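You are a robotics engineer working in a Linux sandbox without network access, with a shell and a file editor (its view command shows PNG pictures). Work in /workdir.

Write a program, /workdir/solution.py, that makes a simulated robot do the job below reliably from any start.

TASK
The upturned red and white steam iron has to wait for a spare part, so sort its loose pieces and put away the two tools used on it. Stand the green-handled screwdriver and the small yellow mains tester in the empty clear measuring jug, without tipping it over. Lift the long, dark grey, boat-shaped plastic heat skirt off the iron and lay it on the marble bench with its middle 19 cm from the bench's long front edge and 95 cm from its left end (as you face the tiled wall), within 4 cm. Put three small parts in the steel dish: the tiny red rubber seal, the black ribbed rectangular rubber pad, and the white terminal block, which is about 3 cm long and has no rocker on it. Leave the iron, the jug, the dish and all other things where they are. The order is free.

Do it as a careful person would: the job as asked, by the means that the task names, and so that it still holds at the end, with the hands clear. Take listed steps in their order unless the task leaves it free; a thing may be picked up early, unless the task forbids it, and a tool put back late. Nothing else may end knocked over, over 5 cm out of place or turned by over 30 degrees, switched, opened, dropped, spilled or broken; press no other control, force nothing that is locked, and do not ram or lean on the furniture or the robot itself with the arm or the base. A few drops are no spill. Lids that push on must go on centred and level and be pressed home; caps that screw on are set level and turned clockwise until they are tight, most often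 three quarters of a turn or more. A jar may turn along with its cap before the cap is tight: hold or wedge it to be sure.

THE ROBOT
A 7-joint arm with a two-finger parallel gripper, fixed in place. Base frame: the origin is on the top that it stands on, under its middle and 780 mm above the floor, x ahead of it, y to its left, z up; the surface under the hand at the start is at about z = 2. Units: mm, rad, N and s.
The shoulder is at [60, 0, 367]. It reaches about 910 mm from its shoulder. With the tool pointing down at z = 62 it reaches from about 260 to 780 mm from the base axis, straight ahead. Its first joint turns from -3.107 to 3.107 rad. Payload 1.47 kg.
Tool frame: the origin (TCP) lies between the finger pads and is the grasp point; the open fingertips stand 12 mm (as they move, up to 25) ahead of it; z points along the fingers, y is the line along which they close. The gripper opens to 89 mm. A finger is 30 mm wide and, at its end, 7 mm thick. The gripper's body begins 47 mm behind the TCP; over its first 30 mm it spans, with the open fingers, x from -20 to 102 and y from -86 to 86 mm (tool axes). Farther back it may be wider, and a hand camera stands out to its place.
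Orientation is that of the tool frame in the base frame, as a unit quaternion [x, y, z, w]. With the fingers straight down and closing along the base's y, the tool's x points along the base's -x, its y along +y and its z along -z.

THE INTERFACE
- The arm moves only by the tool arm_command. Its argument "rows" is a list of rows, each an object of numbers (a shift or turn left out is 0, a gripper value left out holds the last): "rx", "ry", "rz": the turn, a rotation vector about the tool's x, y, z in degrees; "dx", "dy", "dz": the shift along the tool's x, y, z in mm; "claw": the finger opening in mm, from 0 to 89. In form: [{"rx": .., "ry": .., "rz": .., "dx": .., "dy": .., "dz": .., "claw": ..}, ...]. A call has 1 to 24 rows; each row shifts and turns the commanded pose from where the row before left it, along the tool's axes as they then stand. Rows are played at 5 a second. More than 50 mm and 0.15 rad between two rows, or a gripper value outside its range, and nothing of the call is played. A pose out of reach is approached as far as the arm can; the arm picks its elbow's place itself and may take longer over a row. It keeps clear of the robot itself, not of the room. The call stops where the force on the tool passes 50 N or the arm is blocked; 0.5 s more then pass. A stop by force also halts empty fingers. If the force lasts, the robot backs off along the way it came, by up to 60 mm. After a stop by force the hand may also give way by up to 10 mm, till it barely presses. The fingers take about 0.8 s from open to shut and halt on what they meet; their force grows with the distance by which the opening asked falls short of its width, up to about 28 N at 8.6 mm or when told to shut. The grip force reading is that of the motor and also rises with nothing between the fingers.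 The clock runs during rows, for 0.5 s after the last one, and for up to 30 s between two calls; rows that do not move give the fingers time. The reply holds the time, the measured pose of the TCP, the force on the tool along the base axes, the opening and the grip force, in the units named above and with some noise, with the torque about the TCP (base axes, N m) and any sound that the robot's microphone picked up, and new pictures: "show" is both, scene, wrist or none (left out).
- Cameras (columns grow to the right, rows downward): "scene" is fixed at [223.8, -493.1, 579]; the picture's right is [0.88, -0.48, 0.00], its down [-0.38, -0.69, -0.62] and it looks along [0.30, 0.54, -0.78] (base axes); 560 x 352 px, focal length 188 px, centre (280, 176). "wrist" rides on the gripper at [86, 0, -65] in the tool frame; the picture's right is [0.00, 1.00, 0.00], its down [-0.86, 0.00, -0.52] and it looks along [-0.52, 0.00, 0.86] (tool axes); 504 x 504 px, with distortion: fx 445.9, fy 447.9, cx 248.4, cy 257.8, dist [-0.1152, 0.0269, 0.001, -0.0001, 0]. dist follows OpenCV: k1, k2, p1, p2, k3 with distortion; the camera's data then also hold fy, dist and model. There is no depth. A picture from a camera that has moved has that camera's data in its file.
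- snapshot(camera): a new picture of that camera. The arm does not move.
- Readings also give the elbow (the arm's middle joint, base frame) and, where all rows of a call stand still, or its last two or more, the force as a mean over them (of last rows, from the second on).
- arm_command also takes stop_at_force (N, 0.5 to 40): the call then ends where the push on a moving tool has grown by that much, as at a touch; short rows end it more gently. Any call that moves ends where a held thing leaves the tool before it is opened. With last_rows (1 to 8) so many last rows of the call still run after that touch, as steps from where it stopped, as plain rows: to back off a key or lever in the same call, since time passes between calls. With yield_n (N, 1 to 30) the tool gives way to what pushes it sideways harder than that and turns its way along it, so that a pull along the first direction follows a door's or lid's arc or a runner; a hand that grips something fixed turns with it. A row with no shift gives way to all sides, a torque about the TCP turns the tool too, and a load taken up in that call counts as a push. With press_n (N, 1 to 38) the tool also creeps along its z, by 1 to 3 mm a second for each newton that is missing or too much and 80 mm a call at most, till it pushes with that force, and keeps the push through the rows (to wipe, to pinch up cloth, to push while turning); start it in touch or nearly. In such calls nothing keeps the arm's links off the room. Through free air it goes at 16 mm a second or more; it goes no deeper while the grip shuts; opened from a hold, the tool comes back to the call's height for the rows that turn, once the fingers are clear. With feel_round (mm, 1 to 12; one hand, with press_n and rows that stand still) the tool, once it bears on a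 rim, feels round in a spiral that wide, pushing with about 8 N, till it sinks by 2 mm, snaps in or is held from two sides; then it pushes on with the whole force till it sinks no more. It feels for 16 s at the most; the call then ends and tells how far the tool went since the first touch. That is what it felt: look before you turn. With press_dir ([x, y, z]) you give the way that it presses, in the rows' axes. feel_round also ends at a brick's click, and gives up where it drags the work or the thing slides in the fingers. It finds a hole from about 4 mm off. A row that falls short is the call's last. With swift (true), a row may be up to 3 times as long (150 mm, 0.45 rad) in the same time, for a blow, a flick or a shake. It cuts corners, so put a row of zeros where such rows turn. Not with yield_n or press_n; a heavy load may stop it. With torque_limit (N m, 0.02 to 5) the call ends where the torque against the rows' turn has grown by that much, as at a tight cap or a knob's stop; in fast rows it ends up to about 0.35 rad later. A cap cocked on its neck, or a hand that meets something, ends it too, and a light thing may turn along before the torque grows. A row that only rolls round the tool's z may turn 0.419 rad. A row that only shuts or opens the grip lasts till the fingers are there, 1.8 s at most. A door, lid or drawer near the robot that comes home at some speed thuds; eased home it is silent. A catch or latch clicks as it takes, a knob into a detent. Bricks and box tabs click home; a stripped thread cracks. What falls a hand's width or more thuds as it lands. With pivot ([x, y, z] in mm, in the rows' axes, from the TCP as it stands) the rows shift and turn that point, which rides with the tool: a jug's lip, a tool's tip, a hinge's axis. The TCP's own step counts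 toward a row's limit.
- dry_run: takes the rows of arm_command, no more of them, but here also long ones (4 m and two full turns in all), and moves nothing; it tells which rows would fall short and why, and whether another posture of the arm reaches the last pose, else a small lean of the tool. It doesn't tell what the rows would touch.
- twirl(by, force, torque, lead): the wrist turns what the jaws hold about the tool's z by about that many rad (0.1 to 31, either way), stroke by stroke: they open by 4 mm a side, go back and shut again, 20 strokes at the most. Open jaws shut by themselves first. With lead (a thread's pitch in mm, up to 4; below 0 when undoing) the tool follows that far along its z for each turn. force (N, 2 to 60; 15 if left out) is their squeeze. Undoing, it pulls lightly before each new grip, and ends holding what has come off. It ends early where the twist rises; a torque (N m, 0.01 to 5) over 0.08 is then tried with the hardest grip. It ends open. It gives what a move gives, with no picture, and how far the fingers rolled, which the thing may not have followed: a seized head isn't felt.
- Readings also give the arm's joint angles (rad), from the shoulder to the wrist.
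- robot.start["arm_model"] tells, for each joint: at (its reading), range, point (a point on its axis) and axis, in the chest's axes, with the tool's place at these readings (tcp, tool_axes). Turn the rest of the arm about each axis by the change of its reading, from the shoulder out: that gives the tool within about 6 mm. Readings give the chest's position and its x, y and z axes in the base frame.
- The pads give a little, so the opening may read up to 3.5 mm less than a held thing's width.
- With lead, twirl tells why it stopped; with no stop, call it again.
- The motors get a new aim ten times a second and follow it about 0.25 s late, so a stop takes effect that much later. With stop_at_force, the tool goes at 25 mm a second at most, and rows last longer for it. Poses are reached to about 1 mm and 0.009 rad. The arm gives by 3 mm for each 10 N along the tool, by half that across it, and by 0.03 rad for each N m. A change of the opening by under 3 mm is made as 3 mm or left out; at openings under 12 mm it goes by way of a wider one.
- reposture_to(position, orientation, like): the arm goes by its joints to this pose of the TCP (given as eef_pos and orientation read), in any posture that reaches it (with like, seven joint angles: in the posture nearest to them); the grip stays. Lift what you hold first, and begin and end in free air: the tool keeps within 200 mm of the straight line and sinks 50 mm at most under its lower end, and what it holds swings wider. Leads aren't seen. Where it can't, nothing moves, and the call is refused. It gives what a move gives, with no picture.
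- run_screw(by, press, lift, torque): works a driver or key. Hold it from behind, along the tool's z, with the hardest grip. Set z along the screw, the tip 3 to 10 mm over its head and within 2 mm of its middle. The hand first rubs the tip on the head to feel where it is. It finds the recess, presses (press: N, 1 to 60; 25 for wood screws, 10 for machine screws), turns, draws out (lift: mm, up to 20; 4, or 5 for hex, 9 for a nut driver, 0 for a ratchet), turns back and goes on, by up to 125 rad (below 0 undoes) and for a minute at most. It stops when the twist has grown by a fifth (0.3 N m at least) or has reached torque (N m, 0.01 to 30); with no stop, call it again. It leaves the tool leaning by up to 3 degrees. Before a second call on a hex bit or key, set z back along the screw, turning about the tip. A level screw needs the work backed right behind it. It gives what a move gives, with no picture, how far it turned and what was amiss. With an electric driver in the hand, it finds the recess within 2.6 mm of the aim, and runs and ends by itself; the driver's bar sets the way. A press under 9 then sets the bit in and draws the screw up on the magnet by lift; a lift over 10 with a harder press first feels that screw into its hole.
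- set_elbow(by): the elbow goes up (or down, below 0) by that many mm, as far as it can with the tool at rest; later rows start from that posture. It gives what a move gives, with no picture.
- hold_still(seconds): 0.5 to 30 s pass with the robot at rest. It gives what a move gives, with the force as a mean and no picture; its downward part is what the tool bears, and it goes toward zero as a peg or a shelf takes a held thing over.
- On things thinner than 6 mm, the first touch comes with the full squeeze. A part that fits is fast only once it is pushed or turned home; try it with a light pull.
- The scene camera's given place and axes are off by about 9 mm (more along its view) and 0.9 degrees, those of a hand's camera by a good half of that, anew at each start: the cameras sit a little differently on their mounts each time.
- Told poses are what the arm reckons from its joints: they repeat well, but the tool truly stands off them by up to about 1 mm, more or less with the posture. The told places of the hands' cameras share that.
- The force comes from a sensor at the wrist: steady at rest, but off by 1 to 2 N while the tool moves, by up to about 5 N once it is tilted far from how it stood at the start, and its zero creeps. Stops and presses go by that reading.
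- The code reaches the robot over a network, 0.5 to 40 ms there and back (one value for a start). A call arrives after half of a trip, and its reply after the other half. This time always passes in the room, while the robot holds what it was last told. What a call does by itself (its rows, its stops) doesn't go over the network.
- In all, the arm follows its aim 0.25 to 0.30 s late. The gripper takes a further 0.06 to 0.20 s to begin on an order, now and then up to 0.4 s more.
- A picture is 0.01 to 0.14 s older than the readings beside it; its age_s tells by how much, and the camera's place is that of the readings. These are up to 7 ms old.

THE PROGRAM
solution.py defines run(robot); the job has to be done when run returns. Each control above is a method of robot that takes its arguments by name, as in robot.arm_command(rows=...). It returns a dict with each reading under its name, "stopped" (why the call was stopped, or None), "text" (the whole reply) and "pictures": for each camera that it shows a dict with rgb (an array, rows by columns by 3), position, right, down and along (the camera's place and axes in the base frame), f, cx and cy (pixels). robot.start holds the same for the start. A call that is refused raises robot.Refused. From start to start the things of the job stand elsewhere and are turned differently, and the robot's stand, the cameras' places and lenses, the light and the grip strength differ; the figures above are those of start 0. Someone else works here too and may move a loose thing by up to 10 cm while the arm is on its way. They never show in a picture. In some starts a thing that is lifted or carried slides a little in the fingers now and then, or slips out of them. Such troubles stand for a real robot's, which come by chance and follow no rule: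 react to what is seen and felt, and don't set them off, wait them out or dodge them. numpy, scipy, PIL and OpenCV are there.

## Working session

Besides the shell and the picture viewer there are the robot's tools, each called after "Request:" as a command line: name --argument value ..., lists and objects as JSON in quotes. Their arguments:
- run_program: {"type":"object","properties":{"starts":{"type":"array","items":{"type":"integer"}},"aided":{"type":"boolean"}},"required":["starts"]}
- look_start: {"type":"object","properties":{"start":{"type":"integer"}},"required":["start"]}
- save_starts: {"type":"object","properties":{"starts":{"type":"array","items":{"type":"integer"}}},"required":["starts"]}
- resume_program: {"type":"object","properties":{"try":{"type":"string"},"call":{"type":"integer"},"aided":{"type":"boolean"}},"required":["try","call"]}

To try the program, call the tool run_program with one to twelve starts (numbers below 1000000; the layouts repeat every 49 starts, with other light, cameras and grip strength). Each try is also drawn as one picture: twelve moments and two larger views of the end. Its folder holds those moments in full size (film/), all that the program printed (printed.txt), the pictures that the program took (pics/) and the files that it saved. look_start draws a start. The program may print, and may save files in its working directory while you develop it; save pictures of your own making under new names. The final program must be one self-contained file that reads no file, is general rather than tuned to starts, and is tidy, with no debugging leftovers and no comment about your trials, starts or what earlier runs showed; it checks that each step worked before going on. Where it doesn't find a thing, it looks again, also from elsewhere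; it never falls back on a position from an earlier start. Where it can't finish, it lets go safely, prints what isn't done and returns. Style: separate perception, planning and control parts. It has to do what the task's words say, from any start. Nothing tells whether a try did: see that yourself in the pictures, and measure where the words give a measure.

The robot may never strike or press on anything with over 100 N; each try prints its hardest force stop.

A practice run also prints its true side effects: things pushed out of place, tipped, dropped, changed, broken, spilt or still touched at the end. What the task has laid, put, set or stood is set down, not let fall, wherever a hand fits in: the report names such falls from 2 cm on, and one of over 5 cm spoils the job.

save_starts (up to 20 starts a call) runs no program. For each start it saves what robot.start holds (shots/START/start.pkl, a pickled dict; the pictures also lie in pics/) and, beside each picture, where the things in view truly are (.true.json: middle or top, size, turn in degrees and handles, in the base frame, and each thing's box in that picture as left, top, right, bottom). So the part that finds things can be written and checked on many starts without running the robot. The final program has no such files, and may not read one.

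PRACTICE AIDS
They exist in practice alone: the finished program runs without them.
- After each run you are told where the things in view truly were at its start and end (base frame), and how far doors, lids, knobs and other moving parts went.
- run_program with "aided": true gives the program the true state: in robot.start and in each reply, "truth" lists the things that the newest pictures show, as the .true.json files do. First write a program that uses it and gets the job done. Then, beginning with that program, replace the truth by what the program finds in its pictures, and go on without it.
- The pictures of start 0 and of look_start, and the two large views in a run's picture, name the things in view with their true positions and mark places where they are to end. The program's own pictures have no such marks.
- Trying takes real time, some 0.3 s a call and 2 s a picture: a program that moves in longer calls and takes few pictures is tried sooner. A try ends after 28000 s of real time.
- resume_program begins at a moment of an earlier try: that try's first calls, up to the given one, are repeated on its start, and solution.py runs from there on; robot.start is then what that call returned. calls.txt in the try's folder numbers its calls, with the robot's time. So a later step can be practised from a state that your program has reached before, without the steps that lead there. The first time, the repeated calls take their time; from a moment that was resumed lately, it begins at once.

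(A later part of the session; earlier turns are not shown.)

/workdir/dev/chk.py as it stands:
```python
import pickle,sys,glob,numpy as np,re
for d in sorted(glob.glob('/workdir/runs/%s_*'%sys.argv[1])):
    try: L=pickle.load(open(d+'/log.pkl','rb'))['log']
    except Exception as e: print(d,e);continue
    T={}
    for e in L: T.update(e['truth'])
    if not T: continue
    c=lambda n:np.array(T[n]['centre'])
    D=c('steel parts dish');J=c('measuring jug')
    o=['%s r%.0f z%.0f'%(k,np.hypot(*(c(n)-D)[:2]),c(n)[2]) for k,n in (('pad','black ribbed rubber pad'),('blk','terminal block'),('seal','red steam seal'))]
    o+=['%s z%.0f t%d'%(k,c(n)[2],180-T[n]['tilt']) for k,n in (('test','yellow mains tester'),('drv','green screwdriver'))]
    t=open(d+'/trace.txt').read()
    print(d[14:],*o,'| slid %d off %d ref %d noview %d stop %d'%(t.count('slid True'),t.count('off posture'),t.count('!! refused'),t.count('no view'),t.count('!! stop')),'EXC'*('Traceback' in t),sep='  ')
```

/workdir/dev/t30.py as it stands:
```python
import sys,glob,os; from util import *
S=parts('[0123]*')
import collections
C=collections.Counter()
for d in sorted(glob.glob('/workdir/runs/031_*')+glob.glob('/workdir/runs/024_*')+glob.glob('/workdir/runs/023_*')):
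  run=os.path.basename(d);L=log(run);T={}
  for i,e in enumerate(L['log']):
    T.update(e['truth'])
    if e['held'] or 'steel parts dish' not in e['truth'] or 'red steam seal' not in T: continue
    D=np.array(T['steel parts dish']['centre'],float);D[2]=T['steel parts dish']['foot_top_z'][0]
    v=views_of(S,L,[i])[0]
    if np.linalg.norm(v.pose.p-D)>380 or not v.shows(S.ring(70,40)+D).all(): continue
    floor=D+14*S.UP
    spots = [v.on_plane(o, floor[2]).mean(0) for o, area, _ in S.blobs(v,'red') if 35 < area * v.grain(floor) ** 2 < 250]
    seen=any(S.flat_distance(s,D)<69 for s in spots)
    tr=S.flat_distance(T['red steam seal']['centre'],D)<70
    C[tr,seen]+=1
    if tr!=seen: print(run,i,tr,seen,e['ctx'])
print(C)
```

```bash
cd /workdir/dev; export OMP_NUM_THREADS=1 OPENBLAS_NUM_THREADS=1; sed -i "s|  run=os.path.basename(d);L=log(run)|  if not os.path.exists(d+'/log.pkl'): continue\n  run=os.path.basename(d);L=log(run)|" t30.py; python t30.py; cat build.sh; cat trace.py
```

```text
Counter({(False, False): 64, (True, True): 54})
#!/bin/bash
cd /workdir/dev
if [ "$1" = final ]; then cat parts/*.py > ../solution.py; else cat parts/*.py trace.py $1 > ../solution.py; fi
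python3 -m pyflakes ../solution.py 2>/dev/null || python3 -c "import ast;ast.parse(open('/workdir/solution.py').read())"
wc -l ../solution.py


# ---------------------------------------------------------------- development trace
import pickle, time, traceback, sys
_LOG=[];_CTX=[];_T={};_R=[None]
_NAMES={SEAL:'red steam seal',BLOCK:'terminal block',PAD:'black ribbed rubber pad',DISH:'steel parts dish',SKIRT:'iron heat skirt',JUG:'measuring jug',TESTER:'yellow mains tester',SCREWDRIVER:'green screwdriver'}
def _f(v): return '('+' '.join('%.0f'%x for x in v)+')'
import builtins
_OUT=open('trace.txt','w')
def _say(*a): builtins.print('%5.0f'%_R[0].reading['t'],*a,file=_OUT,flush=True)
_SB=[]
def print(*a):
    if sys.exc_info()[0] and not issubclass(sys.exc_info()[0],Setback): _say(traceback.format_exc())
    _say('>>',*a);_SB.append('%.0f %s'%(_R[0].reading['t'],' '.join(map(str,a))[:90]))
    if _R[0].reading['t']>1100: raise KeyboardInterrupt('too long')
def _picture(self,camera='wrist'):
    r=self.robot.snapshot(camera=camera);p=r['pictures'][camera]
    for t in r.get('truth') or []: _T[t['name']]=t
    q=dict(p);q['rgb']=cv2.imencode('.jpg',p['rgb'],[cv2.IMWRITE_JPEG_QUALITY,98,cv2.IMWRITE_JPEG_SAMPLING_FACTOR,cv2.IMWRITE_JPEG_SAMPLING_FACTOR_444])[1]
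    _LOG.append(dict(pic=q,opening=self.opening,truth={t['name']:t for t in r.get('truth') or []},ctx=list(_CTX),t=self.reading['t'],q=self.q,hand=(self.pose.p,self.pose.R),mount=_J[0].lookout.mount.error.copy(),held=_J[0].mover.hold and _J[0].mover.hold.thing.name))
    return p
Arm.picture=_picture
def _err(thing,s):
    if s is None: return 'None'
    c=s.pose([thing.length/2,0,0]) if thing in TOOLS else s.pose([14,0,0]) if thing is JUG else s.pose.p
    t=_T.get(_NAMES[thing]);e=''
    if t: e=' ERR %s'%_f(c[:2]-t['centre'][:2])
    return '%s %.0f° m%.2f%s%s'%(_f(c),bearing(s.pose.R[:,0])/DEG,s.misfit,'' if s.size in (None,getattr(thing,'size',None)) else ' '+str(s.size),e)
def _wrap(cls,name,show=None,ctx=False):
    f=getattr(cls,name)
    def g(self,*a,**k):
        if ctx: _CTX.append((name,)+tuple(x.name for x in a[:1] if hasattr(x,'name')))
        t=time.process_time()
        try: r=f(self,*a,**k)
        finally:
            if ctx: _CTX.pop()
        if show:
            m=show(self,r,*a,**k)
            if m: _say(m,'[%.0fs]'%(time.process_time()-t) if time.process_time()-t>4 else '')
        return r
    setattr(cls,name,g)
def _way(w): return 'p%s z%s x%s c%.1f q%s'%(_f(w.pose.p),_f(w.pose.R[:,2]*100),_f(w.pose.R[:,0]*100),w.cost,_f(w.q/DEG))
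_wrap(Scene,'sight',lambda s,r,th,v,near:'sight %s #%d x%d: %s'%(th.colour if hasattr(th,'colour') else th.name,len(_LOG)-1,len(v),_err(th,r)))
_wrap(Scene,'follow_up',lambda s,r,th,v:'  follow #%d: %s'%(len(_LOG)-1,_err(th,r)))
_wrap(Scene,'gather_leads',lambda s,r,th,v:'leads %s: %s'%(th.name,' | '.join(_err(th,l) for l in s.leads[th])))
_wrap(Scene,'part_in_dish',lambda s,r,th,v:'  in dish #%d %s: %s'%(len(_LOG)-1,th.colour,r and '%s m%.2f'%(_f(s.stowed[th].pose.p),s.stowed[th].misfit)))
_wrap(Scene,'tool_in_jug',lambda s,r,th,v:'  in jug #%d %s: %s %s'%(len(_LOG)-1,th.colour,r and 'tilt %.0f'%(np.arccos(-s.stowed[th].pose.R[2,0])/DEG),{k:_T[_NAMES[th]][k] for k in('centre','tilt')} if _NAMES[th] in _T else ''))
_wrap(Scene,'skirt_error',lambda s,r:'  skirt error %.0f'%r)
_wrap(Mover,'feel_down',lambda s,r,w,*a:'  down %s short %.1f'%(_way(w) if w.q is not None else '',r))
_wrap(Handler,'_grasps',lambda s,r,th,*a:'  grasps %d %s'%(len(r),a))
_wrap(Handler,'_slide_out',lambda s,r,th:'  slid %s'%r)
_wrap(Handler,'pick_up',lambda s,r,th:'  holds w %.1f'%s.arm.opening,True)
_wrap(Handler,'set_down',None,True)
_wrap(Lookout,'survey',lambda s,r:'survey done, mat %s edge %s %.1f mount %s'%(_f(s.scene.bench.mat_corner),_f(s.scene.bench.edge.p),bearing(s.scene.bench.edge.R[:,0])/DEG,s.mount.error.round(1)),True)
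_wrap(Lookout,'measure_left_end',lambda s,r:'corner %s goal %s'%(_f(s.scene.bench.corner.p),_f(s.scene.bench.corner([950,190,0]))),True)
_wrap(Lookout,'inspect',None,True);_wrap(Lookout,'put_away',None,True)
_wrap(Lookout,'look',lambda s,r,w:None if r else '  !! no view')
_play=Arm._play
def _pl(self,poses,**k):
    import sys
    if sys._getframe(1).f_code.co_name=='swing': _say('  !! refused; glide from',_f(self.q/DEG),'to',_f(poses[-1].p))
    return _play(self,poses,**k)
Arm._play=_pl
_wrap(Mover,'_follow',lambda s,r,route:None if r else '  !! off posture %s want %s'%(_f(s.arm.q/DEG),_f(route[-1]/DEG)))
_note=Arm._note
def _nt(self,r):
    st=_note(self,r)
    if st and 'as was asked' not in st: _say('  !! stop',st[:90],_f(self.pose.p),'f',self.reading['force'])
    return st
Arm._note=_nt
_J=[None]
def run(robot):
    j=_J[0]=Job(robot);_R[0]=j.mover.arm
    for t in robot.start.get('truth') or []: _T[t['name']]=t
    try: j.run()
    except BaseException: _say(traceback.format_exc());_SB.append(traceback.format_exc()[-300:])
    builtins.print(' | '.join(_SB[:6]+['...%d'%len(_SB)]+_SB[-2:] if len(_SB)>8 else _SB),'cpu %.0f'%time.process_time())
    _say('cpu %.0f'%time.process_time(),'mount',j.lookout.mount.error.round(1))
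    pickle.dump(dict(log=_LOG,start={k:v for k,v in robot.start.items() if k!='pictures'}),open('log.pkl','wb'))
```

```bash
cd /workdir/dev; ./build.sh
```

```text
2285 ../solution.py
```

Request:
run_program --starts '[321,334,335,336,337,338,339,340,341]' --aided true

```text
start 321: the program ran to its end; ended at 404 s after 252 calls; force stops 0; side effects: none; picture: runs/032_start321/film.png
truly, at the start (base frame, mm): green screwdriver middle [363.0, 90.0, 17.0], turned 45.0 degrees; measuring jug middle [579.0, -331.0, 75.0], turned -45.0 degrees; yellow mains tester middle [463.0, -209.0, 9.0], turned -45.0 degrees; iron heat skirt middle [648.0, 175.0, 161.0], turned 102.0 degrees; bench front strip top [323.0, -313.0, 0.0], turned -45.0 degrees; steel parts dish middle [382.0, -56.0, 23.0], turned -45.0 degrees; black ribbed rubber pad middle [412.0, -482.0, 6.0], turned -166.0 degrees; terminal block middle [517.0, -111.0, 8.0], turned -160.0 degrees
truly, at the end (base frame, mm): green screwdriver middle [581.0, -325.0, 105.0], turned -123.0 degrees; measuring jug middle [579.0, -331.0, 75.0], turned -45.0 degrees; yellow mains tester middle [596.0, -304.0, 70.0], turned -60.0 degrees; iron heat skirt middle [291.0, -200.0, 13.0], turned 128.0 degrees; bench front strip top [323.0, -313.0, 0.0], turned -45.0 degrees; steel parts dish middle [382.0, -56.0, 23.0], turned -45.0 degrees; black ribbed rubber pad middle [404.0, -54.0, 22.0], turned -90.0 degrees; skirt's live contact middle [362.0, -258.0, 5.0], slid to -0.0 (shut 0.0, open 2.0); black rag middle [778.0, -246.0, 19.0], its own corners [[652.0, -140.0, 5.0], [821.0, -416.0, 5.0], [905.0, -331.0, 5.0], [750.0, -72.0, 29.0]], 56% lying open; iron soleplate middle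 [599.0, -15.0, 35.0], turned -168.0 degrees; small screw middle [780.0, -106.0, 29.0], turned -95.0 degrees
truly, parts that move: large fibre router back antenna turns from 18 (shut) to 95 (open) degrees: 17.7 at the start, 17.7 to 17.7 on the way, 17.7 at the end; bit case lid turns from 0 (shut) to 165 (open) degrees: -0 at the start, -0 to -0 on the way, -0 at the end; skirt's neutral contact slides from 0 (shut) to 2 (open) mm: -0 at the start, -0 to -0 on the way, -0 at the end; skirt's live contact slides from 0 (shut) to 2 (open) mm: -0 at the start, -0 to -0 on the way, -0 at the end; round modem antenna turns from 85 (shut) to 95 (open) degrees: 85.1 at the start, 85.1 to 85.1 on the way, 85.1 at the end; steel terminal screw turns from 0 (shut) to 1080 (open) degrees: 0 at the start, 0 to 0 on the way, 0 at the end; brass terminal screw turns from 0 (shut) to 1080 (open) degrees: 360 at the start, 360 to 360 on the way, 360 at the end; large fibre router power button slides from 0 (shut) to 2 (open) mm: -0 at the start, -0 to -0 on the way, -0 at the end
404 All is put away. cpu 99

start 334: the program ran to its end; ended at 411 s after 257 calls; force stops 0; side effects: none; picture: runs/032_start334/film.png
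truly, at the start (base frame, mm): green screwdriver middle [363.0, 90.0, 17.0], turned 45.0 degrees; measuring jug middle [579.0, -331.0, 75.0], turned -45.0 degrees; yellow mains tester middle [463.0, -209.0, 9.0], turned -45.0 degrees; iron heat skirt middle [648.0, 175.0, 161.0], turned 102.0 degrees; bench front strip top [323.0, -313.0, 0.0], turned -45.0 degrees; red steam seal middle [528.0, -196.0, 6.0], turned 106.0 degrees; steel parts dish middle [382.0, -56.0, 23.0], turned -45.0 degrees; black ribbed rubber pad middle [478.0, -502.0, 6.0], turned -163.0 degrees; terminal block middle [559.0, -92.0, 8.0], turned -132.0 degrees; skirt's neutral contact middle [647.0, 83.0, 153.0], slid to -0.0 (shut 0.0, open 2.0); skirt's live contact middle [686.0, 92.0, 153.0], slid to -0.0 (shut 0.0, open 2.0); iron heel cover middle [555.0, 70.0, 34.0], turned -67.0 degrees; small screw middle [494.0, 135.0, 29.0], turned 165.0 degrees; bit case lid middle [480.0, 197.0, 39.0], turned to -0.0 degrees (shut 0.0, open 165.0); iron soleplate middle [599.0, -15.0, 35.0], turned -168.0 degrees; screwdriver bit case middle [472.0, 201.0, 30.0], turned -18.0 degrees
truly, at the end (base frame, mm): green screwdriver middle [582.0, -318.0, 105.0], turned -84.0 degrees; measuring jug middle [579.0, -331.0, 75.0], turned -45.0 degrees; yellow mains tester middle [595.0, -303.0, 70.0], turned -59.0 degrees; iron heat skirt middle [293.0, -202.0, 13.0], turned 129.0 degrees; bench front strip top [323.0, -313.0, 0.0], turned -45.0 degrees; steel parts dish middle [382.0, -56.0, 23.0], turned -45.0 degrees; black ribbed rubber pad middle [403.0, -59.0, 22.0], turned -90.0 degrees; terminal block middle [365.0, -71.0, 22.0], turned -180.0 degrees; black rag middle [778.0, -246.0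, 19.0], its own corners [[652.0, -140.0, 5.0], [821.0, -416.0, 5.0], [905.0, -331.0, 5.0], [750.0, -72.0, 29.0]], 56% lying open; iron soleplate middle [599.0, -15.0, 35.0], turned -168.0 degrees; small screw middle [780.0, -106.0, 29.0], turned -95.0 degrees
truly, parts that move: skirt's neutral contact slides from 0 (shut) to 2 (open) mm: -0 at the start, -0 to -0 on the way, -0 at the end; skirt's live contact slides from 0 (shut) to 2 (open) mm: -0 at the start, -0 to -0 on the way, -0 at the end; bit case lid turns from 0 (shut) to 165 (open) degrees: -0 at the start, -0 to -0 on the way, -0 at the end; large fibre router back antenna turns from 18 (shut) to 95 (open) degrees: 17.7 at the start, 17.7 to 17.7 on the way, 17.7 at the end; round modem antenna turns from 85 (shut) to 95 (open) degrees: 85.1 at the start, 85.1 to 85.1 on the way, 85.1 at the end; steel terminal screw turns from 0 (shut) to 1080 (open) degrees: 0 at the start, 0 to 0 on the way, 0 at the end; top right small parts cabinet drawer slides from 0 (shut) to 125 (open) mm: 0 at the start, 0 to 0 on the way, 0 at the end; bottom right small parts cabinet drawer slides from 0 (shut) to 125 (open) mm: 0 at the start, 0 to 0 on the way, 0 at the end
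350 the heat skirt slipped from the fingers | 410 All is put away. cpu 98

start 335: the program ran to its end; ended at 334 s after 221 calls; force stops 0; side effects: none; picture: runs/032_start335/film.png
truly, at the start (base frame, mm): green screwdriver middle [393.0, 70.0, 17.0], turned 90.0 degrees; measuring jug middle [843.0, -75.0, 75.0], turned 0.0 degrees; yellow mains tester middle [675.0, -71.0, 9.0], turned 0.0 degrees; iron heat skirt middle [534.0, 332.0, 161.0], turned 147.0 degrees; bench front strip top [650.0, -243.0, 0.0], turned 0.0 degrees; red steam seal middle [629.0, 77.0, 6.0], turned 113.0 degrees; steel parts dish middle [510.0, -20.0, 23.0], turned 0.0 degrees; black ribbed rubber pad middle [550.0, -159.0, 6.0], turned -161.0 degrees; terminal block middle [715.0, 91.0, 8.0], turned -44.0 degrees; skirt's neutral contact middle [599.0, 266.0, 153.0], slid to -0.0 (shut 0.0, open 2.0); skirt's live contact middle [620.0, 300.0, 153.0], slid to -0.0 (shut 0.0, open 2.0); small screw middle [454.0, 194.0, 29.0], turned -150.0 degrees; bit case lid middle [400.0, 229.0, 39.0], turned to -0.0 degrees (shut 0.0, open 165.0); iron heel cover middle [543.0, 192.0, 34.0], turned -22.0 degrees; screwdriver bit case middle [392.0, 226.0, 30.0], turned 27.0 degrees; black cord clamp middle [467.0, 250.0, 29.0], turned 41.0 degrees
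truly, at the end (base frame, mm): green screwdriver middle [841.0, -80.0, 105.0], turned -123.0 degrees; measuring jug middle [843.0, -75.0, 75.0], turned 0.0 degrees; yellow mains tester middle [855.0, -57.0, 70.0], turned -59.0 degrees; iron heat skirt middle [549.0, -184.0, 13.0], turned 173.0 degrees; bench front strip top [650.0, -243.0, 0.0], turned 0.0 degrees; steel parts dish middle [510.0, -20.0, 23.0], turned 0.0 degrees; black ribbed rubber pad middle [532.0, -20.0, 22.0], turned -90.0 degrees; skirt's live contact middle [640.0, -175.0, 5.0], slid to -0.0 (shut 0.0, open 2.0); black rag middle [925.0, 126.0, 19.0], its own corners [[760.0, 112.0, 5.0], [1075.0, 36.0, 5.0], [1074.0, 156.0, 5.0], [782.0, 229.0, 29.0]], 56% lying open; iron soleplate middle [635.0, 163.0, 35.0], turned -123.0 degrees; small screw middle [827.0, 226.0, 29.0], turned -50.0 degrees
truly, parts that move: skirt's neutral contact slides from 0 (shut) to 2 (open) mm: -0 at the start, -0 to -0 on the way, -0 at the end; skirt's live contact slides from 0 (shut) to 2 (open) mm: -0 at the start, -0 to -0 on the way, -0 at the end; bit case lid turns from 0 (shut) to 165 (open) degrees: -0 at the start, -0 to -0 on the way, -0 at the end; round modem antenna turns from 85 (shut) to 95 (open) degrees: 85.1 at the start, 85.1 to 85.1 on the way, 85.1 at the end; large fibre router back antenna turns from 18 (shut) to 95 (open) degrees: 17.7 at the start, 17.7 to 17.7 on the way, 17.7 at the end; pliers handle turns from 0 (shut) to 32 (open) degrees: 0 at the start, 0 to 0 on the way, 0 at the end; steel terminal screw turns from 0 (shut) to 1080 (open) degrees: 0 at the start, 0 to 0 on the way, 0 at the end; brass terminal screw turns from 0 (shut) to 1080 (open) degrees: 360 at the start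, 360 to 360 on the way, 360 at the end
334 All is put away. cpu 71

start 336: the program ran to its end; ended at 346 s after 226 calls; force stops 0; side effects: none; picture: runs/032_start336/film.png
truly, at the start (base frame, mm): green screwdriver middle [393.0, 70.0, 17.0], turned 90.0 degrees; measuring jug middle [843.0, -75.0, 75.0], turned 0.0 degrees; yellow mains tester middle [675.0, -71.0, 9.0], turned 0.0 degrees; iron heat skirt middle [534.0, 332.0, 161.0], turned 147.0 degrees; bench front strip top [650.0, -243.0, 0.0], turned 0.0 degrees; red steam seal middle [770.0, 7.0, 6.0], turned -112.0 degrees; steel parts dish middle [510.0, -20.0, 23.0], turned 0.0 degrees; black ribbed rubber pad middle [539.0, -222.0, 6.0], turned -95.0 degrees; terminal block middle [699.0, 100.0, 8.0], turned 46.0 degrees
truly, at the end (base frame, mm): green screwdriver middle [842.0, -80.0, 105.0], turned -123.0 degrees; measuring jug middle [843.0, -75.0, 75.0], turned 0.0 degrees; yellow mains tester middle [857.0, -59.0, 70.0], turned -59.0 degrees; iron heat skirt middle [550.0, -182.0, 13.0], turned 173.0 degrees; bench front strip top [650.0, -243.0, 0.0], turned 0.0 degrees; steel parts dish middle [510.0, -20.0, 23.0], turned 0.0 degrees; black ribbed rubber pad middle [533.0, -18.0, 22.0], turned -90.0 degrees; skirt's live contact middle [642.0, -173.0, 5.0], slid to -0.0 (shut 0.0, open 2.0); black rag middle [925.0, 126.0, 19.0], its own corners [[760.0, 112.0, 5.0], [1075.0, 36.0, 5.0], [1074.0, 156.0, 5.0], [782.0, 229.0, 29.0]], 56% lying open; iron soleplate middle [635.0, 163.0, 35.0], turned -123.0 degrees
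truly, parts that move: skirt's neutral contact slides from 0 (shut) to 2 (open) mm: -0 at the start, -0 to -0 on the way, -0 at the end; skirt's live contact slides from 0 (shut) to 2 (open) mm: -0 at the start, -0 to -0 on the way, -0 at the end; large fibre router back antenna turns from 18 (shut) to 95 (open) degrees: 17.7 at the start, 17.7 to 17.7 on the way, 17.7 at the end; round modem antenna turns from 85 (shut) to 95 (open) degrees: 85.1 at the start, 85.1 to 85.1 on the way, 85.1 at the end; bit case lid turns from 0 (shut) to 165 (open) degrees: -0 at the start, -0 to -0 on the way, -0 at the end; pliers handle turns from 0 (shut) to 32 (open) degrees: 0 at the start, 0 to 0 on the way, 0 at the end; steel terminal screw turns from 0 (shut) to 1080 (open) degrees: 0 at the start, 0 to 0 on the way, 0 at the end; brass terminal screw turns from 0 (shut) to 1080 (open) degrees: 360 at the start, 360 to 360 on the way, 360 at the end
346 All is put away. cpu 71

start 337: the program ran to its end; ended at 374 s after 246 calls; force stops 0; side effects: none; picture: runs/032_start337/film.png
truly, at the start (base frame, mm): green screwdriver middle [393.0, 70.0, 17.0], turned 90.0 degrees; measuring jug middle [843.0, -75.0, 75.0], turned 0.0 degrees; yellow mains tester middle [675.0, -71.0, 9.0], turned 0.0 degrees; iron heat skirt middle [534.0, 332.0, 161.0], turned 147.0 degrees; bench front strip top [650.0, -243.0, 0.0], turned 0.0 degrees; red steam seal middle [665.0, 98.0, 6.0], turned -95.0 degrees; steel parts dish middle [510.0, -20.0, 23.0], turned 0.0 degrees; black ribbed rubber pad middle [533.0, -179.0, 6.0], turned 73.0 degrees; terminal block middle [617.0, -35.0, 8.0], turned 89.0 degrees
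truly, at the end (base frame, mm): green screwdriver middle [841.0, -80.0, 105.0], turned -123.0 degrees; measuring jug middle [843.0, -75.0, 75.0], turned 0.0 degrees; yellow mains tester middle [856.0, -60.0, 69.0], turned -59.0 degrees; iron heat skirt middle [548.0, -186.0, 13.0], turned 173.0 degrees; bench front strip top [650.0, -243.0, 0.0], turned 0.0 degrees; steel parts dish middle [509.0, -19.0, 23.0], turned -1.0 degrees; black ribbed rubber pad middle [532.0, -20.0, 22.0], turned 89.0 degrees; terminal block middle [481.0, -28.0, 22.0], turned 89.0 degrees; skirt's live contact middle [639.0, -176.0, 5.0], slid to -0.0 (shut 0.0, open 2.0); black rag middle [925.0, 126.0, 19.0], its own corners [[760.0, 112.0, 5.0], [1075.0, 36.0, 5.0], [1074.0, 156.0, 5.0], [782.0, 229.0, 29.0]], 56% lying open; iron soleplate middle [635.0, 163.0, 35.0], turned -123.0 degrees
truly, parts that move: skirt's neutral contact slides from 0 (shut) to 2 (open) mm: -0 at the start, -0 to -0 on the way, -0 at the end; skirt's live contact slides from 0 (shut) to 2 (open) mm: -0 at the start, -0 to -0 on the way, -0 at the end; large fibre router back antenna turns from 18 (shut) to 95 (open) degrees: 17.7 at the start, 17.7 to 17.7 on the way, 17.7 at the end; round modem antenna turns from 85 (shut) to 95 (open) degrees: 85.1 at the start, 85.1 to 85.1 on the way, 85.1 at the end; bit case lid turns from 0 (shut) to 165 (open) degrees: -0 at the start, -0 to -0 on the way, -0 at the end; pliers handle turns from 0 (shut) to 32 (open) degrees: 0 at the start, 0 to 0 on the way, 0 at the end; steel terminal screw turns from 0 (shut) to 1080 (open) degrees: 0 at the start, 0 to 0 on the way, 0 at the end; brass terminal screw turns from 0 (shut) to 1080 (open) degrees: 360 at the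 start, 360 to 360 on the way, 360 at the end
62 the fingers did not close on the black rubber pad, but to 0 mm | 374 All is put away. cpu 73

start 338: the program ran to its end; ended at 346 s after 227 calls; force stops 0; side effects: none; picture: runs/032_start338/film.png
truly, at the start (base frame, mm): green screwdriver middle [443.0, 70.0, 17.0], turned 90.0 degrees; measuring jug middle [893.0, -75.0, 75.0], turned 0.0 degrees; yellow mains tester middle [725.0, -71.0, 9.0], turned 0.0 degrees; iron heat skirt middle [584.0, 332.0, 161.0], turned 147.0 degrees; bench front strip top [700.0, -243.0, 0.0], turned 0.0 degrees; red steam seal middle [691.0, 27.0, 6.0], turned 41.0 degrees; steel parts dish middle [480.0, -39.0, 23.0], turned 85.0 degrees; black ribbed rubber pad middle [549.0, -179.0, 6.0], turned 94.0 degrees; terminal block middle [775.0, 67.0, 8.0], turned 124.0 degrees; bit case lid middle [450.0, 229.0, 39.0], turned to -0.0 degrees (shut 0.0, open 165.0); skirt's neutral contact middle [649.0, 266.0, 153.0], slid to -0.0 (shut 0.0, open 2.0); screwdriver bit case middle [442.0, 226.0, 30.0], turned 27.0 degrees; small screw middle [504.0, 194.0, 29.0], turned -150.0 degrees; large fibre router front antenna middle [179.0, 264.0, 58.0], turned to 4.4 degrees (shut 4.0, open 95.0); large fibre router middle [254.0, 335.0, 51.0], turned 50.0 degrees; skirt's live contact middle [670.0, 300.0, 153.0], slid to -0.0 (shut 0.0, open 2.0)
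truly, at the end (base frame, mm): green screwdriver middle [886.0, -63.0, 105.0], turned -11.0 degrees; measuring jug middle [893.0, -75.0, 75.0], turned 0.0 degrees; yellow mains tester middle [908.0, -88.0, 70.0], turned -120.0 degrees; iron heat skirt middle [598.0, -186.0, 13.0], turned 174.0 degrees; bench front strip top [700.0, -243.0, 0.0], turned 0.0 degrees; steel parts dish middle [480.0, -39.0, 23.0], turned 85.0 degrees; black ribbed rubber pad middle [504.0, -37.0, 22.0], turned 90.0 degrees; skirt's live contact middle [689.0, -175.0, 5.0], slid to -0.0 (shut 0.0, open 2.0); black rag middle [975.0, 126.0, 19.0], its own corners [[810.0, 112.0, 5.0], [1125.0, 36.0, 5.0], [1124.0, 156.0, 5.0], [832.0, 229.0, 29.0]], 56% lying open; iron soleplate middle [685.0, 163.0, 35.0], turned -123.0 degrees
truly, parts that move: bit case lid turns from 0 (shut) to 165 (open) degrees: -0 at the start, -0 to -0 on the way, -0 at the end; skirt's neutral contact slides from 0 (shut) to 2 (open) mm: -0 at the start, -0 to -0 on the way, -0 at the end; large fibre router front antenna turns from 4 (shut) to 95 (open) degrees: 4.4 at the start, 4.4 to 4.4 on the way, 4.4 at the end; skirt's live contact slides from 0 (shut) to 2 (open) mm: -0 at the start, -0 to -0 on the way, -0 at the end; large fibre router back antenna turns from 18 (shut) to 95 (open) degrees: 17.7 at the start, 17.7 to 17.7 on the way, 17.7 at the end; round modem antenna turns from 85 (shut) to 95 (open) degrees: 85.1 at the start, 85.1 to 85.1 on the way, 85.1 at the end; pliers handle turns from 0 (shut) to 32 (open) degrees: 0 at the start, 0 to 0 on the way, 0 at the end; fan motor shaft turns from 0 (shut) to 360 (open) degrees: -0 at the start, -0 to -0 on the way, -0 at the end
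346 All is put away. cpu 67

start 339: the program ran to its end; ended at 418 s after 265 calls; force stops 0; side effects: none; picture: runs/032_start339/film.png
truly, at the start (base frame, mm): green screwdriver middle [363.0, 89.0, 17.0], turned 45.0 degrees; measuring jug middle [579.0, -331.0, 75.0], turned -45.0 degrees; yellow mains tester middle [463.0, -209.0, 9.0], turned -45.0 degrees; iron heat skirt middle [648.0, 175.0, 161.0], turned 102.0 degrees; bench front strip top [323.0, -313.0, 0.0], turned -45.0 degrees; red steam seal middle [581.0, -164.0, 6.0], turned -167.0 degrees; steel parts dish middle [293.0, 6.0, 23.0], turned 40.0 degrees; black ribbed rubber pad middle [361.0, -460.0, 6.0], turned 119.0 degrees; terminal block middle [529.0, -100.0, 8.0], turned 150.0 degrees
truly, at the end (base frame, mm): green screwdriver middle [565.0, -334.0, 105.0], turned 171.0 degrees; measuring jug middle [579.0, -331.0, 75.0], turned -45.0 degrees; yellow mains tester middle [598.0, -307.0, 70.0], turned -59.0 degrees; iron heat skirt middle [292.0, -202.0, 13.0], turned 129.0 degrees; bench front strip top [323.0, -313.0, 0.0], turned -45.0 degrees; steel parts dish middle [293.0, 6.0, 23.0], turned 40.0 degrees; black ribbed rubber pad middle [315.0, 6.0, 22.0], turned 90.0 degrees; terminal block middle [265.0, 18.0, 22.0], turned 60.0 degrees; black rag middle [778.0, -247.0, 19.0], its own corners [[652.0, -140.0, 5.0], [821.0, -417.0, 5.0], [905.0, -331.0, 5.0], [750.0, -73.0, 29.0]], 56% lying open; iron soleplate middle [599.0, -16.0, 35.0], turned -168.0 degrees; small screw middle [780.0, -106.0, 29.0], turned -95.0 degrees
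truly, parts that move: large fibre router back antenna turns from 18 (shut) to 95 (open) degrees: 17.7 at the start, 17.7 to 17.7 on the way, 17.7 at the end; round modem antenna turns from 85 (shut) to 95 (open) degrees: 85.1 at the start, 85.1 to 85.1 on the way, 85.1 at the end; bit case lid turns from 0 (shut) to 165 (open) degrees: -0 at the start, -0 to -0 on the way, -0 at the end; skirt's neutral contact slides from 0 (shut) to 2 (open) mm: -0 at the start, -0 to -0 on the way, -0 at the end; skirt's live contact slides from 0 (shut) to 2 (open) mm: -0 at the start, -0 to -0 on the way, -0 at the end; steel terminal screw turns from 0 (shut) to 1080 (open) degrees: 0 at the start, 0 to 0 on the way, 0 at the end; top right small parts cabinet drawer slides from 0 (shut) to 125 (open) mm: 0 at the start, 0 to 0 on the way, 0 at the end; large fibre router power button slides from 0 (shut) to 2 (open) mm: -0 at the start, -0 to -0 on the way, -0 at the end
418 All is put away. cpu 92

start 340: the program ran to its end; ended at 391 s after 255 calls; force stops 0; side effects: none; picture: runs/032_start340/film.png
truly, at the start (base frame, mm): green screwdriver middle [393.0, 70.0, 17.0], turned 90.0 degrees; measuring jug middle [843.0, -75.0, 75.0], turned 0.0 degrees; yellow mains tester middle [675.0, -71.0, 9.0], turned 0.0 degrees; iron heat skirt middle [534.0, 332.0, 161.0], turned 147.0 degrees; bench front strip top [650.0, -243.0, 0.0], turned 0.0 degrees; red steam seal middle [577.0, 53.0, 6.0], turned -32.0 degrees; steel parts dish middle [296.0, -49.0, 23.0], turned -169.0 degrees; black ribbed rubber pad middle [561.0, -302.0, 6.0], turned -161.0 degrees; terminal block middle [726.0, -64.0, 8.0], turned 176.0 degrees; skirt's neutral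 contact middle [599.0, 266.0, 153.0], slid to -0.0 (shut 0.0, open 2.0); large fibre router back antenna middle [370.0, 424.0, 90.0], turned to 17.7 degrees (shut 18.0, open 95.0); skirt's live contact middle [620.0, 300.0, 153.0], slid to -0.0 (shut 0.0, open 2.0); round modem antenna middle [435.0, 554.0, 143.0], turned to 85.1 degrees (shut 85.0, open 95.0); steam iron housing middle [566.0, 351.0, 87.0], turned 156.0 degrees; bit case lid middle [400.0, 229.0, 39.0], turned to -0.0 degrees (shut 0.0, open 165.0); iron plug middle [435.0, 386.0, 46.0], turned -124.0 degrees
truly, at the end (base frame, mm): green screwdriver middle [841.0, -82.0, 105.0], turned -123.0 degrees; measuring jug middle [843.0, -75.0, 75.0], turned 0.0 degrees; yellow mains tester middle [858.0, -57.0, 70.0], turned -59.0 degrees; iron heat skirt middle [550.0, -189.0, 13.0], turned 174.0 degrees; bench front strip top [650.0, -243.0, 0.0], turned 0.0 degrees; steel parts dish middle [296.0, -49.0, 23.0], turned -169.0 degrees; black ribbed rubber pad middle [317.0, -53.0, 22.0], turned 90.0 degrees; terminal block middle [271.0, -67.0, 22.0], turned -1.0 degrees; skirt's live contact middle [642.0, -179.0, 5.0], slid to -0.0 (shut 0.0, open 2.0); black rag middle [925.0, 126.0, 19.0], its own corners [[760.0, 112.0, 5.0], [1075.0, 36.0, 5.0], [1074.0, 156.0, 5.0], [782.0, 229.0, 29.0]], 56% lying open; iron soleplate middle [635.0, 163.0, 35.0], turned -123.0 degrees; small screw middle [827.0, 226.0, 29.0], turned -50.0 degrees
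truly, parts that move: skirt's neutral contact slides from 0 (shut) to 2 (open) mm: -0 at the start, -0 to -0 on the way, -0 at the end; large fibre router back antenna turns from 18 (shut) to 95 (open) degrees: 17.7 at the start, 17.7 to 17.7 on the way, 17.7 at the end; skirt's live contact slides from 0 (shut) to 2 (open) mm: -0 at the start, -0 to -0 on the way, -0 at the end; round modem antenna turns from 85 (shut) to 95 (open) degrees: 85.1 at the start, 85.1 to 85.1 on the way, 85.1 at the end; bit case lid turns from 0 (shut) to 165 (open) degrees: -0 at the start, -0 to -0 on the way, -0 at the end; large fibre router front antenna turns from 4 (shut) to 95 (open) degrees: 4.4 at the start, 4.4 to 4.4 on the way, 4.4 at the end; pliers handle turns from 0 (shut) to 32 (open) degrees: 0 at the start, 0 to 0 on the way, 0 at the end; fan motor shaft turns from 0 (shut) to 360 (open) degrees: -0 at the start, -0 to -0 on the way, -0 at the end
66 the fingers met something over the black rubber pad | 391 All is put away. cpu 77

start 341: the program ran to its end; ended at 329 s after 220 calls; force stops 0; side effects: none; picture: runs/032_start341/film.png
truly, at the start (base frame, mm): green screwdriver middle [443.0, 70.0, 17.0], turned 90.0 degrees; measuring jug middle [893.0, -75.0, 75.0], turned 0.0 degrees; yellow mains tester middle [725.0, -71.0, 9.0], turned 0.0 degrees; iron heat skirt middle [584.0, 332.0, 161.0], turned 147.0 degrees; bench front strip top [700.0, -243.0, 0.0], turned 0.0 degrees; red steam seal middle [720.0, 76.0, 6.0], turned 113.0 degrees; steel parts dish middle [521.0, -50.0, 23.0], turned 96.0 degrees; black ribbed rubber pad middle [592.0, -288.0, 6.0], turned 4.0 degrees; terminal block middle [644.0, 43.0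, 8.0], turned -92.0 degrees
truly, at the end (base frame, mm): green screwdriver middle [886.0, -63.0, 105.0], turned -11.0 degrees; measuring jug middle [893.0, -75.0, 75.0], turned 0.0 degrees; yellow mains tester middle [908.0, -87.0, 70.0], turned -120.0 degrees; iron heat skirt middle [603.0, -194.0, 13.0], turned 180.0 degrees; bench front strip top [700.0, -243.0, 0.0], turned 0.0 degrees; steel parts dish middle [521.0, -50.0, 23.0], turned 96.0 degrees; black ribbed rubber pad middle [545.0, -52.0, 22.0], turned 91.0 degrees; terminal block middle [501.0, -30.0, 22.0], turned -180.0 degrees; skirt's live contact middle [692.0, -174.0, 5.0], slid to -0.0 (shut 0.0, open 2.0); black rag middle [975.0, 126.0, 19.0], its own corners [[810.0, 112.0, 5.0], [1125.0, 36.0, 5.0], [1124.0, 156.0, 5.0], [832.0, 229.0, 29.0]], 56% lying open; iron soleplate middle [685.0, 163.0, 35.0], turned -123.0 degrees
truly, parts that move: skirt's neutral contact slides from 0 (shut) to 2 (open) mm: -0 at the start, -0 to -0 on the way, -0 at the end; skirt's live contact slides from 0 (shut) to 2 (open) mm: -0 at the start, -0 to -0 on the way, -0 at the end; round modem antenna turns from 85 (shut) to 95 (open) degrees: 85.1 at the start, 85.1 to 85.1 on the way, 85.1 at the end; large fibre router back antenna turns from 18 (shut) to 95 (open) degrees: 17.7 at the start, 17.7 to 17.7 on the way, 17.7 at the end; bit case lid turns from 0 (shut) to 165 (open) degrees: -0 at the start, -0 to -0 on the way, -0 at the end; pliers handle turns from 0 (shut) to 32 (open) degrees: 0 at the start, 0 to 0 on the way, 0 at the end; brass terminal screw turns from 0 (shut) to 1080 (open) degrees: 360 at the start, 360 to 360 on the way, 360 at the end; large fibre router front antenna turns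 from 4 (shut) to 95 (open) degrees: 4.4 at the start, 4.4 to 4.4 on the way, 4.4 at the end
329 All is put away. cpu 67
```

```bash
cd /workdir/dev; python chk.py 032; sed -n 1,40p ../runs/032_start337/trace.txt | cut -c1-170; grep -n -B6 -A8 '>>' ../runs/032_start340/trace.txt | cut -c1-170 | head -40
```

```text
032_start321  pad r22 z22  blk r29 z22  seal r30 z23  test z70 t15  drv z105 t31  | slid 1 off 1 ref 0 noview 0 stop 0  
032_start334  pad r21 z22  blk r23 z22  seal r40 z20  test z70 t15  drv z105 t31  | slid 0 off 1 ref 0 noview 0 stop 1  
032_start335  pad r22 z22  blk r31 z22  seal r39 z20  test z70 t15  drv z105 t31  | slid 0 off 0 ref 0 noview 0 stop 0  
032_start336  pad r23 z22  blk r31 z22  seal r31 z20  test z70 t15  drv z105 t31  | slid 0 off 0 ref 0 noview 0 stop 0  
032_start337  pad r23 z22  blk r29 z22  seal r37 z20  test z69 t16  drv z105 t31  | slid 0 off 0 ref 0 noview 0 stop 0  
032_start338  pad r24 z22  blk r28 z22  seal r35 z20  test z70 t16  drv z105 t31  | slid 0 off 0 ref 0 noview 0 stop 0  
032_start339  pad r22 z22  blk r30 z22  seal r38 z20  test z70 t16  drv z105 t31  | slid 0 off 2 ref 5 noview 0 stop 0  
032_start340  pad r21 z22  blk r31 z22  seal r37 z20  test z70 t13  drv z105 t31  | slid 0 off 0 ref 1 noview 0 stop 0  
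032_start341  pad r24 z22  blk r28 z22  seal r29 z20  test z70 t16  drv z105 t31  | slid 0 off 0 ref 0 noview 0 stop 0  
   25 leads steel dish: (510 -19 2) 0° m0.06 ERR (0 1) 
   25 leads measuring jug: (842 -75 2) 0° m0.48 ERR (-1 0) | (346 419 2) 0° m0.69 ERR (-497 494) 
   25 leads heat skirt: (533 332 150) 148° m0.46 ERR (-1 0) 
   25 leads black rubber pad: (533 -179 0) 74° m0.30 ERR (-0 0) 
   25 leads white terminal block: (617 -34 2) 92° m0.18 ERR (0 1) 
   25 leads red rubber seal: (664 97 2) -125° m0.28 ERR (-1 -1) 
   25 leads yellow mains tester: (674 -71 9) -91° m0.51 ERR (-1 0) 
   25 leads green screwdriver: (390 71 16) 1° m0.46 ERR (-3 1) 
   25 survey done, mat (236 258) edge (1 -371 -0) 0.1 mount [ 0.4  1.4 -0.3 -2.1  0.1 -0.1] [7s]
   32 sight steel dish #8 x1: (510 -21 2) 0° m0.08 ERR (0 -1) 
   37 sight measuring jug #10 x2: (843 -75 2) 0° m0.35 ERR (-0 -0) 
   42 sight black #11 x1: (532 -180 0) 74° m0.40 ERR (-1 -1) 
   42   grasps 3 (0, 4.0, 0.3) [4s]
   52   follow #12: (533 -179 0) 74° m0.56 ERR (0 -0) 
   57   down p(533 -179 23) z(0 0 -100) x(28 96 0) c0.9 q(-21 28 -0 120 -0 32 -95) short 0.3 
   62 >> the fingers did not close on the black rubber pad, but to 0 mm
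   67 sight black #13 x1: (532 -248 0) 76° m0.46 ERR (-0 -1) 
   67   grasps 3 (0, 4.0, 0.3) 
   76   follow #14: (532 -247 0) 76° m0.55 ERR (0 -0) 
   81   down p(532 -247 23) z(0 0 -100) x(23 97 0) c1.0 q(-28 32 0 114 -0 35 -104) short -0.9 
   84   holds w 33.2 
   88   follow #15: (510 -20 2) 0° m0.08 ERR (0 -0) 
   93   down p(533 -22 42) z(0 -0 -100) x(-0 100 -0) c0.5 q(-3 26 0 128 -0 26 -92) short -1.1 
  101 sight steel dish #16 x1: (509 -20 2) 0° m0.08 ERR (-1 -0) 
  101   in dish #16 black: (23 -1 14) m0.41 
  103 sight white #17 x1: (617 -35 2) 92° m0.21 ERR (0 -0) 
  103   grasps 3 (0, 4.0, 0.3) 
  114   follow #18: (616 -36 2) 91° m0.40 ERR (-1 -1) 
  118   down p(616 -36 26) z(0 0 -100) x(100 2 0) c2.6 q(-4 35 0 107 -0 38 -5) short 0.0 
  121   holds w 26.0 
  124   follow #19: (511 -21 2) 0° m0.08 ERR (1 -1) 
  129   down p(481 -30 42) z(1 -0 -100) x(100 -0 1) c1.4 q(-4 20 -0 139 0 21 -4) short -1.0 
  139 sight steel dish #20 x1: (509 -21 2) 0° m0.04 ERR (-1 -1) 
  139   in dish #20 white: (-27 -11 14) m1.00 
  142 sight red #21 x1: (665 97 2) -40° m0.53 ERR (0 -1) 
  142   grasps 3 (0, 4.0, 0.3) [5s]
  151   follow #22: (665 97 2) 44° m0.54 ERR (-0 -1) 
  156   down p(668 93 27) z(0 0 -100) x(57 -82 0) c4.6 q(9 44 0 91 -0 45 64) short -0.2 
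  158   holds w 13.2 [5s]
  168   follow #23: (509 -21 2) 0° m0.04 ERR (-1 -1) 
10-   39 sight steel dish #8 x1: (294 -51 2) 0° m0.03 ERR (-2 -2) 
11-   46 sight measuring jug #10 x2: (842 -76 2) 1° m0.35 ERR (-1 -1) 
12-   50 sight black #11 x1: (558 -302 0) 18° m0.47 ERR (-3 -0) 
13-   50   grasps 3 (0, 4.0, 0.3) [4s]
14-   58   follow #12: (559 -302 0) 19° m0.50 ERR (-2 0) 
15-   64   down p(557 -303 25) z(13 5 -99) x(-94 -32 -14) c2.4 q(-34 36 -0 108 12 32 118) short 6.8 
16:   66 >> the fingers met something over the black rubber pad
17-   70 sight black #13 x1: (611 -331 0) -168° m0.42 ERR (-4 0) 
18-   70   grasps 3 (0, 4.0, 0.3) [5s]
19-   79   follow #14: (612 -331 0) -169° m0.44 ERR (-3 -0) 
20-   84   down p(610 -332 25) z(14 3 -99) x(-97 -19 -14) c2.6 q(-33 44 -0 92 9 38 128) short -0.2 
21-   87   holds w 33.2 [5s]
22-   90   !! refused; glide from (-28 38 8 107 58 15 127) to (552 -149 127)
23-   96   follow #15: (297 -50 2) 0° m0.03 ERR (1 -1) 
24-  100   down p(316 -49 44) z(-1 -14 -99) x(-1 99 -14) c2.1 q(-18 19 26 146 137 -24 137) short -0.5 
--
73-  384   in dish #44 red: (-29 23 14) m0.39 
74-  384   in dish #44 white: (-26 -18 14) m0.35 
75-  384   in dish #44 black: (20 -5 14) m0.41 
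76-  391 sight measuring jug #46 x2: (842 -74 2) 4° m0.44 ERR (-1 1) 
77-  391   in jug #46 green: tilt 27 {'centre': [841.0, -82.0, 105.0], 'tilt': 149} 
78-  391   in jug #46 yellow: tilt 14 {'centre': [858.0, -57.0, 70.0], 'tilt': 167} 
79:  391 >> All is put away.
80-  391 cpu 77 mount [ 1.4  1.6 -2.4  0.4 -0.8 -0.1]
```

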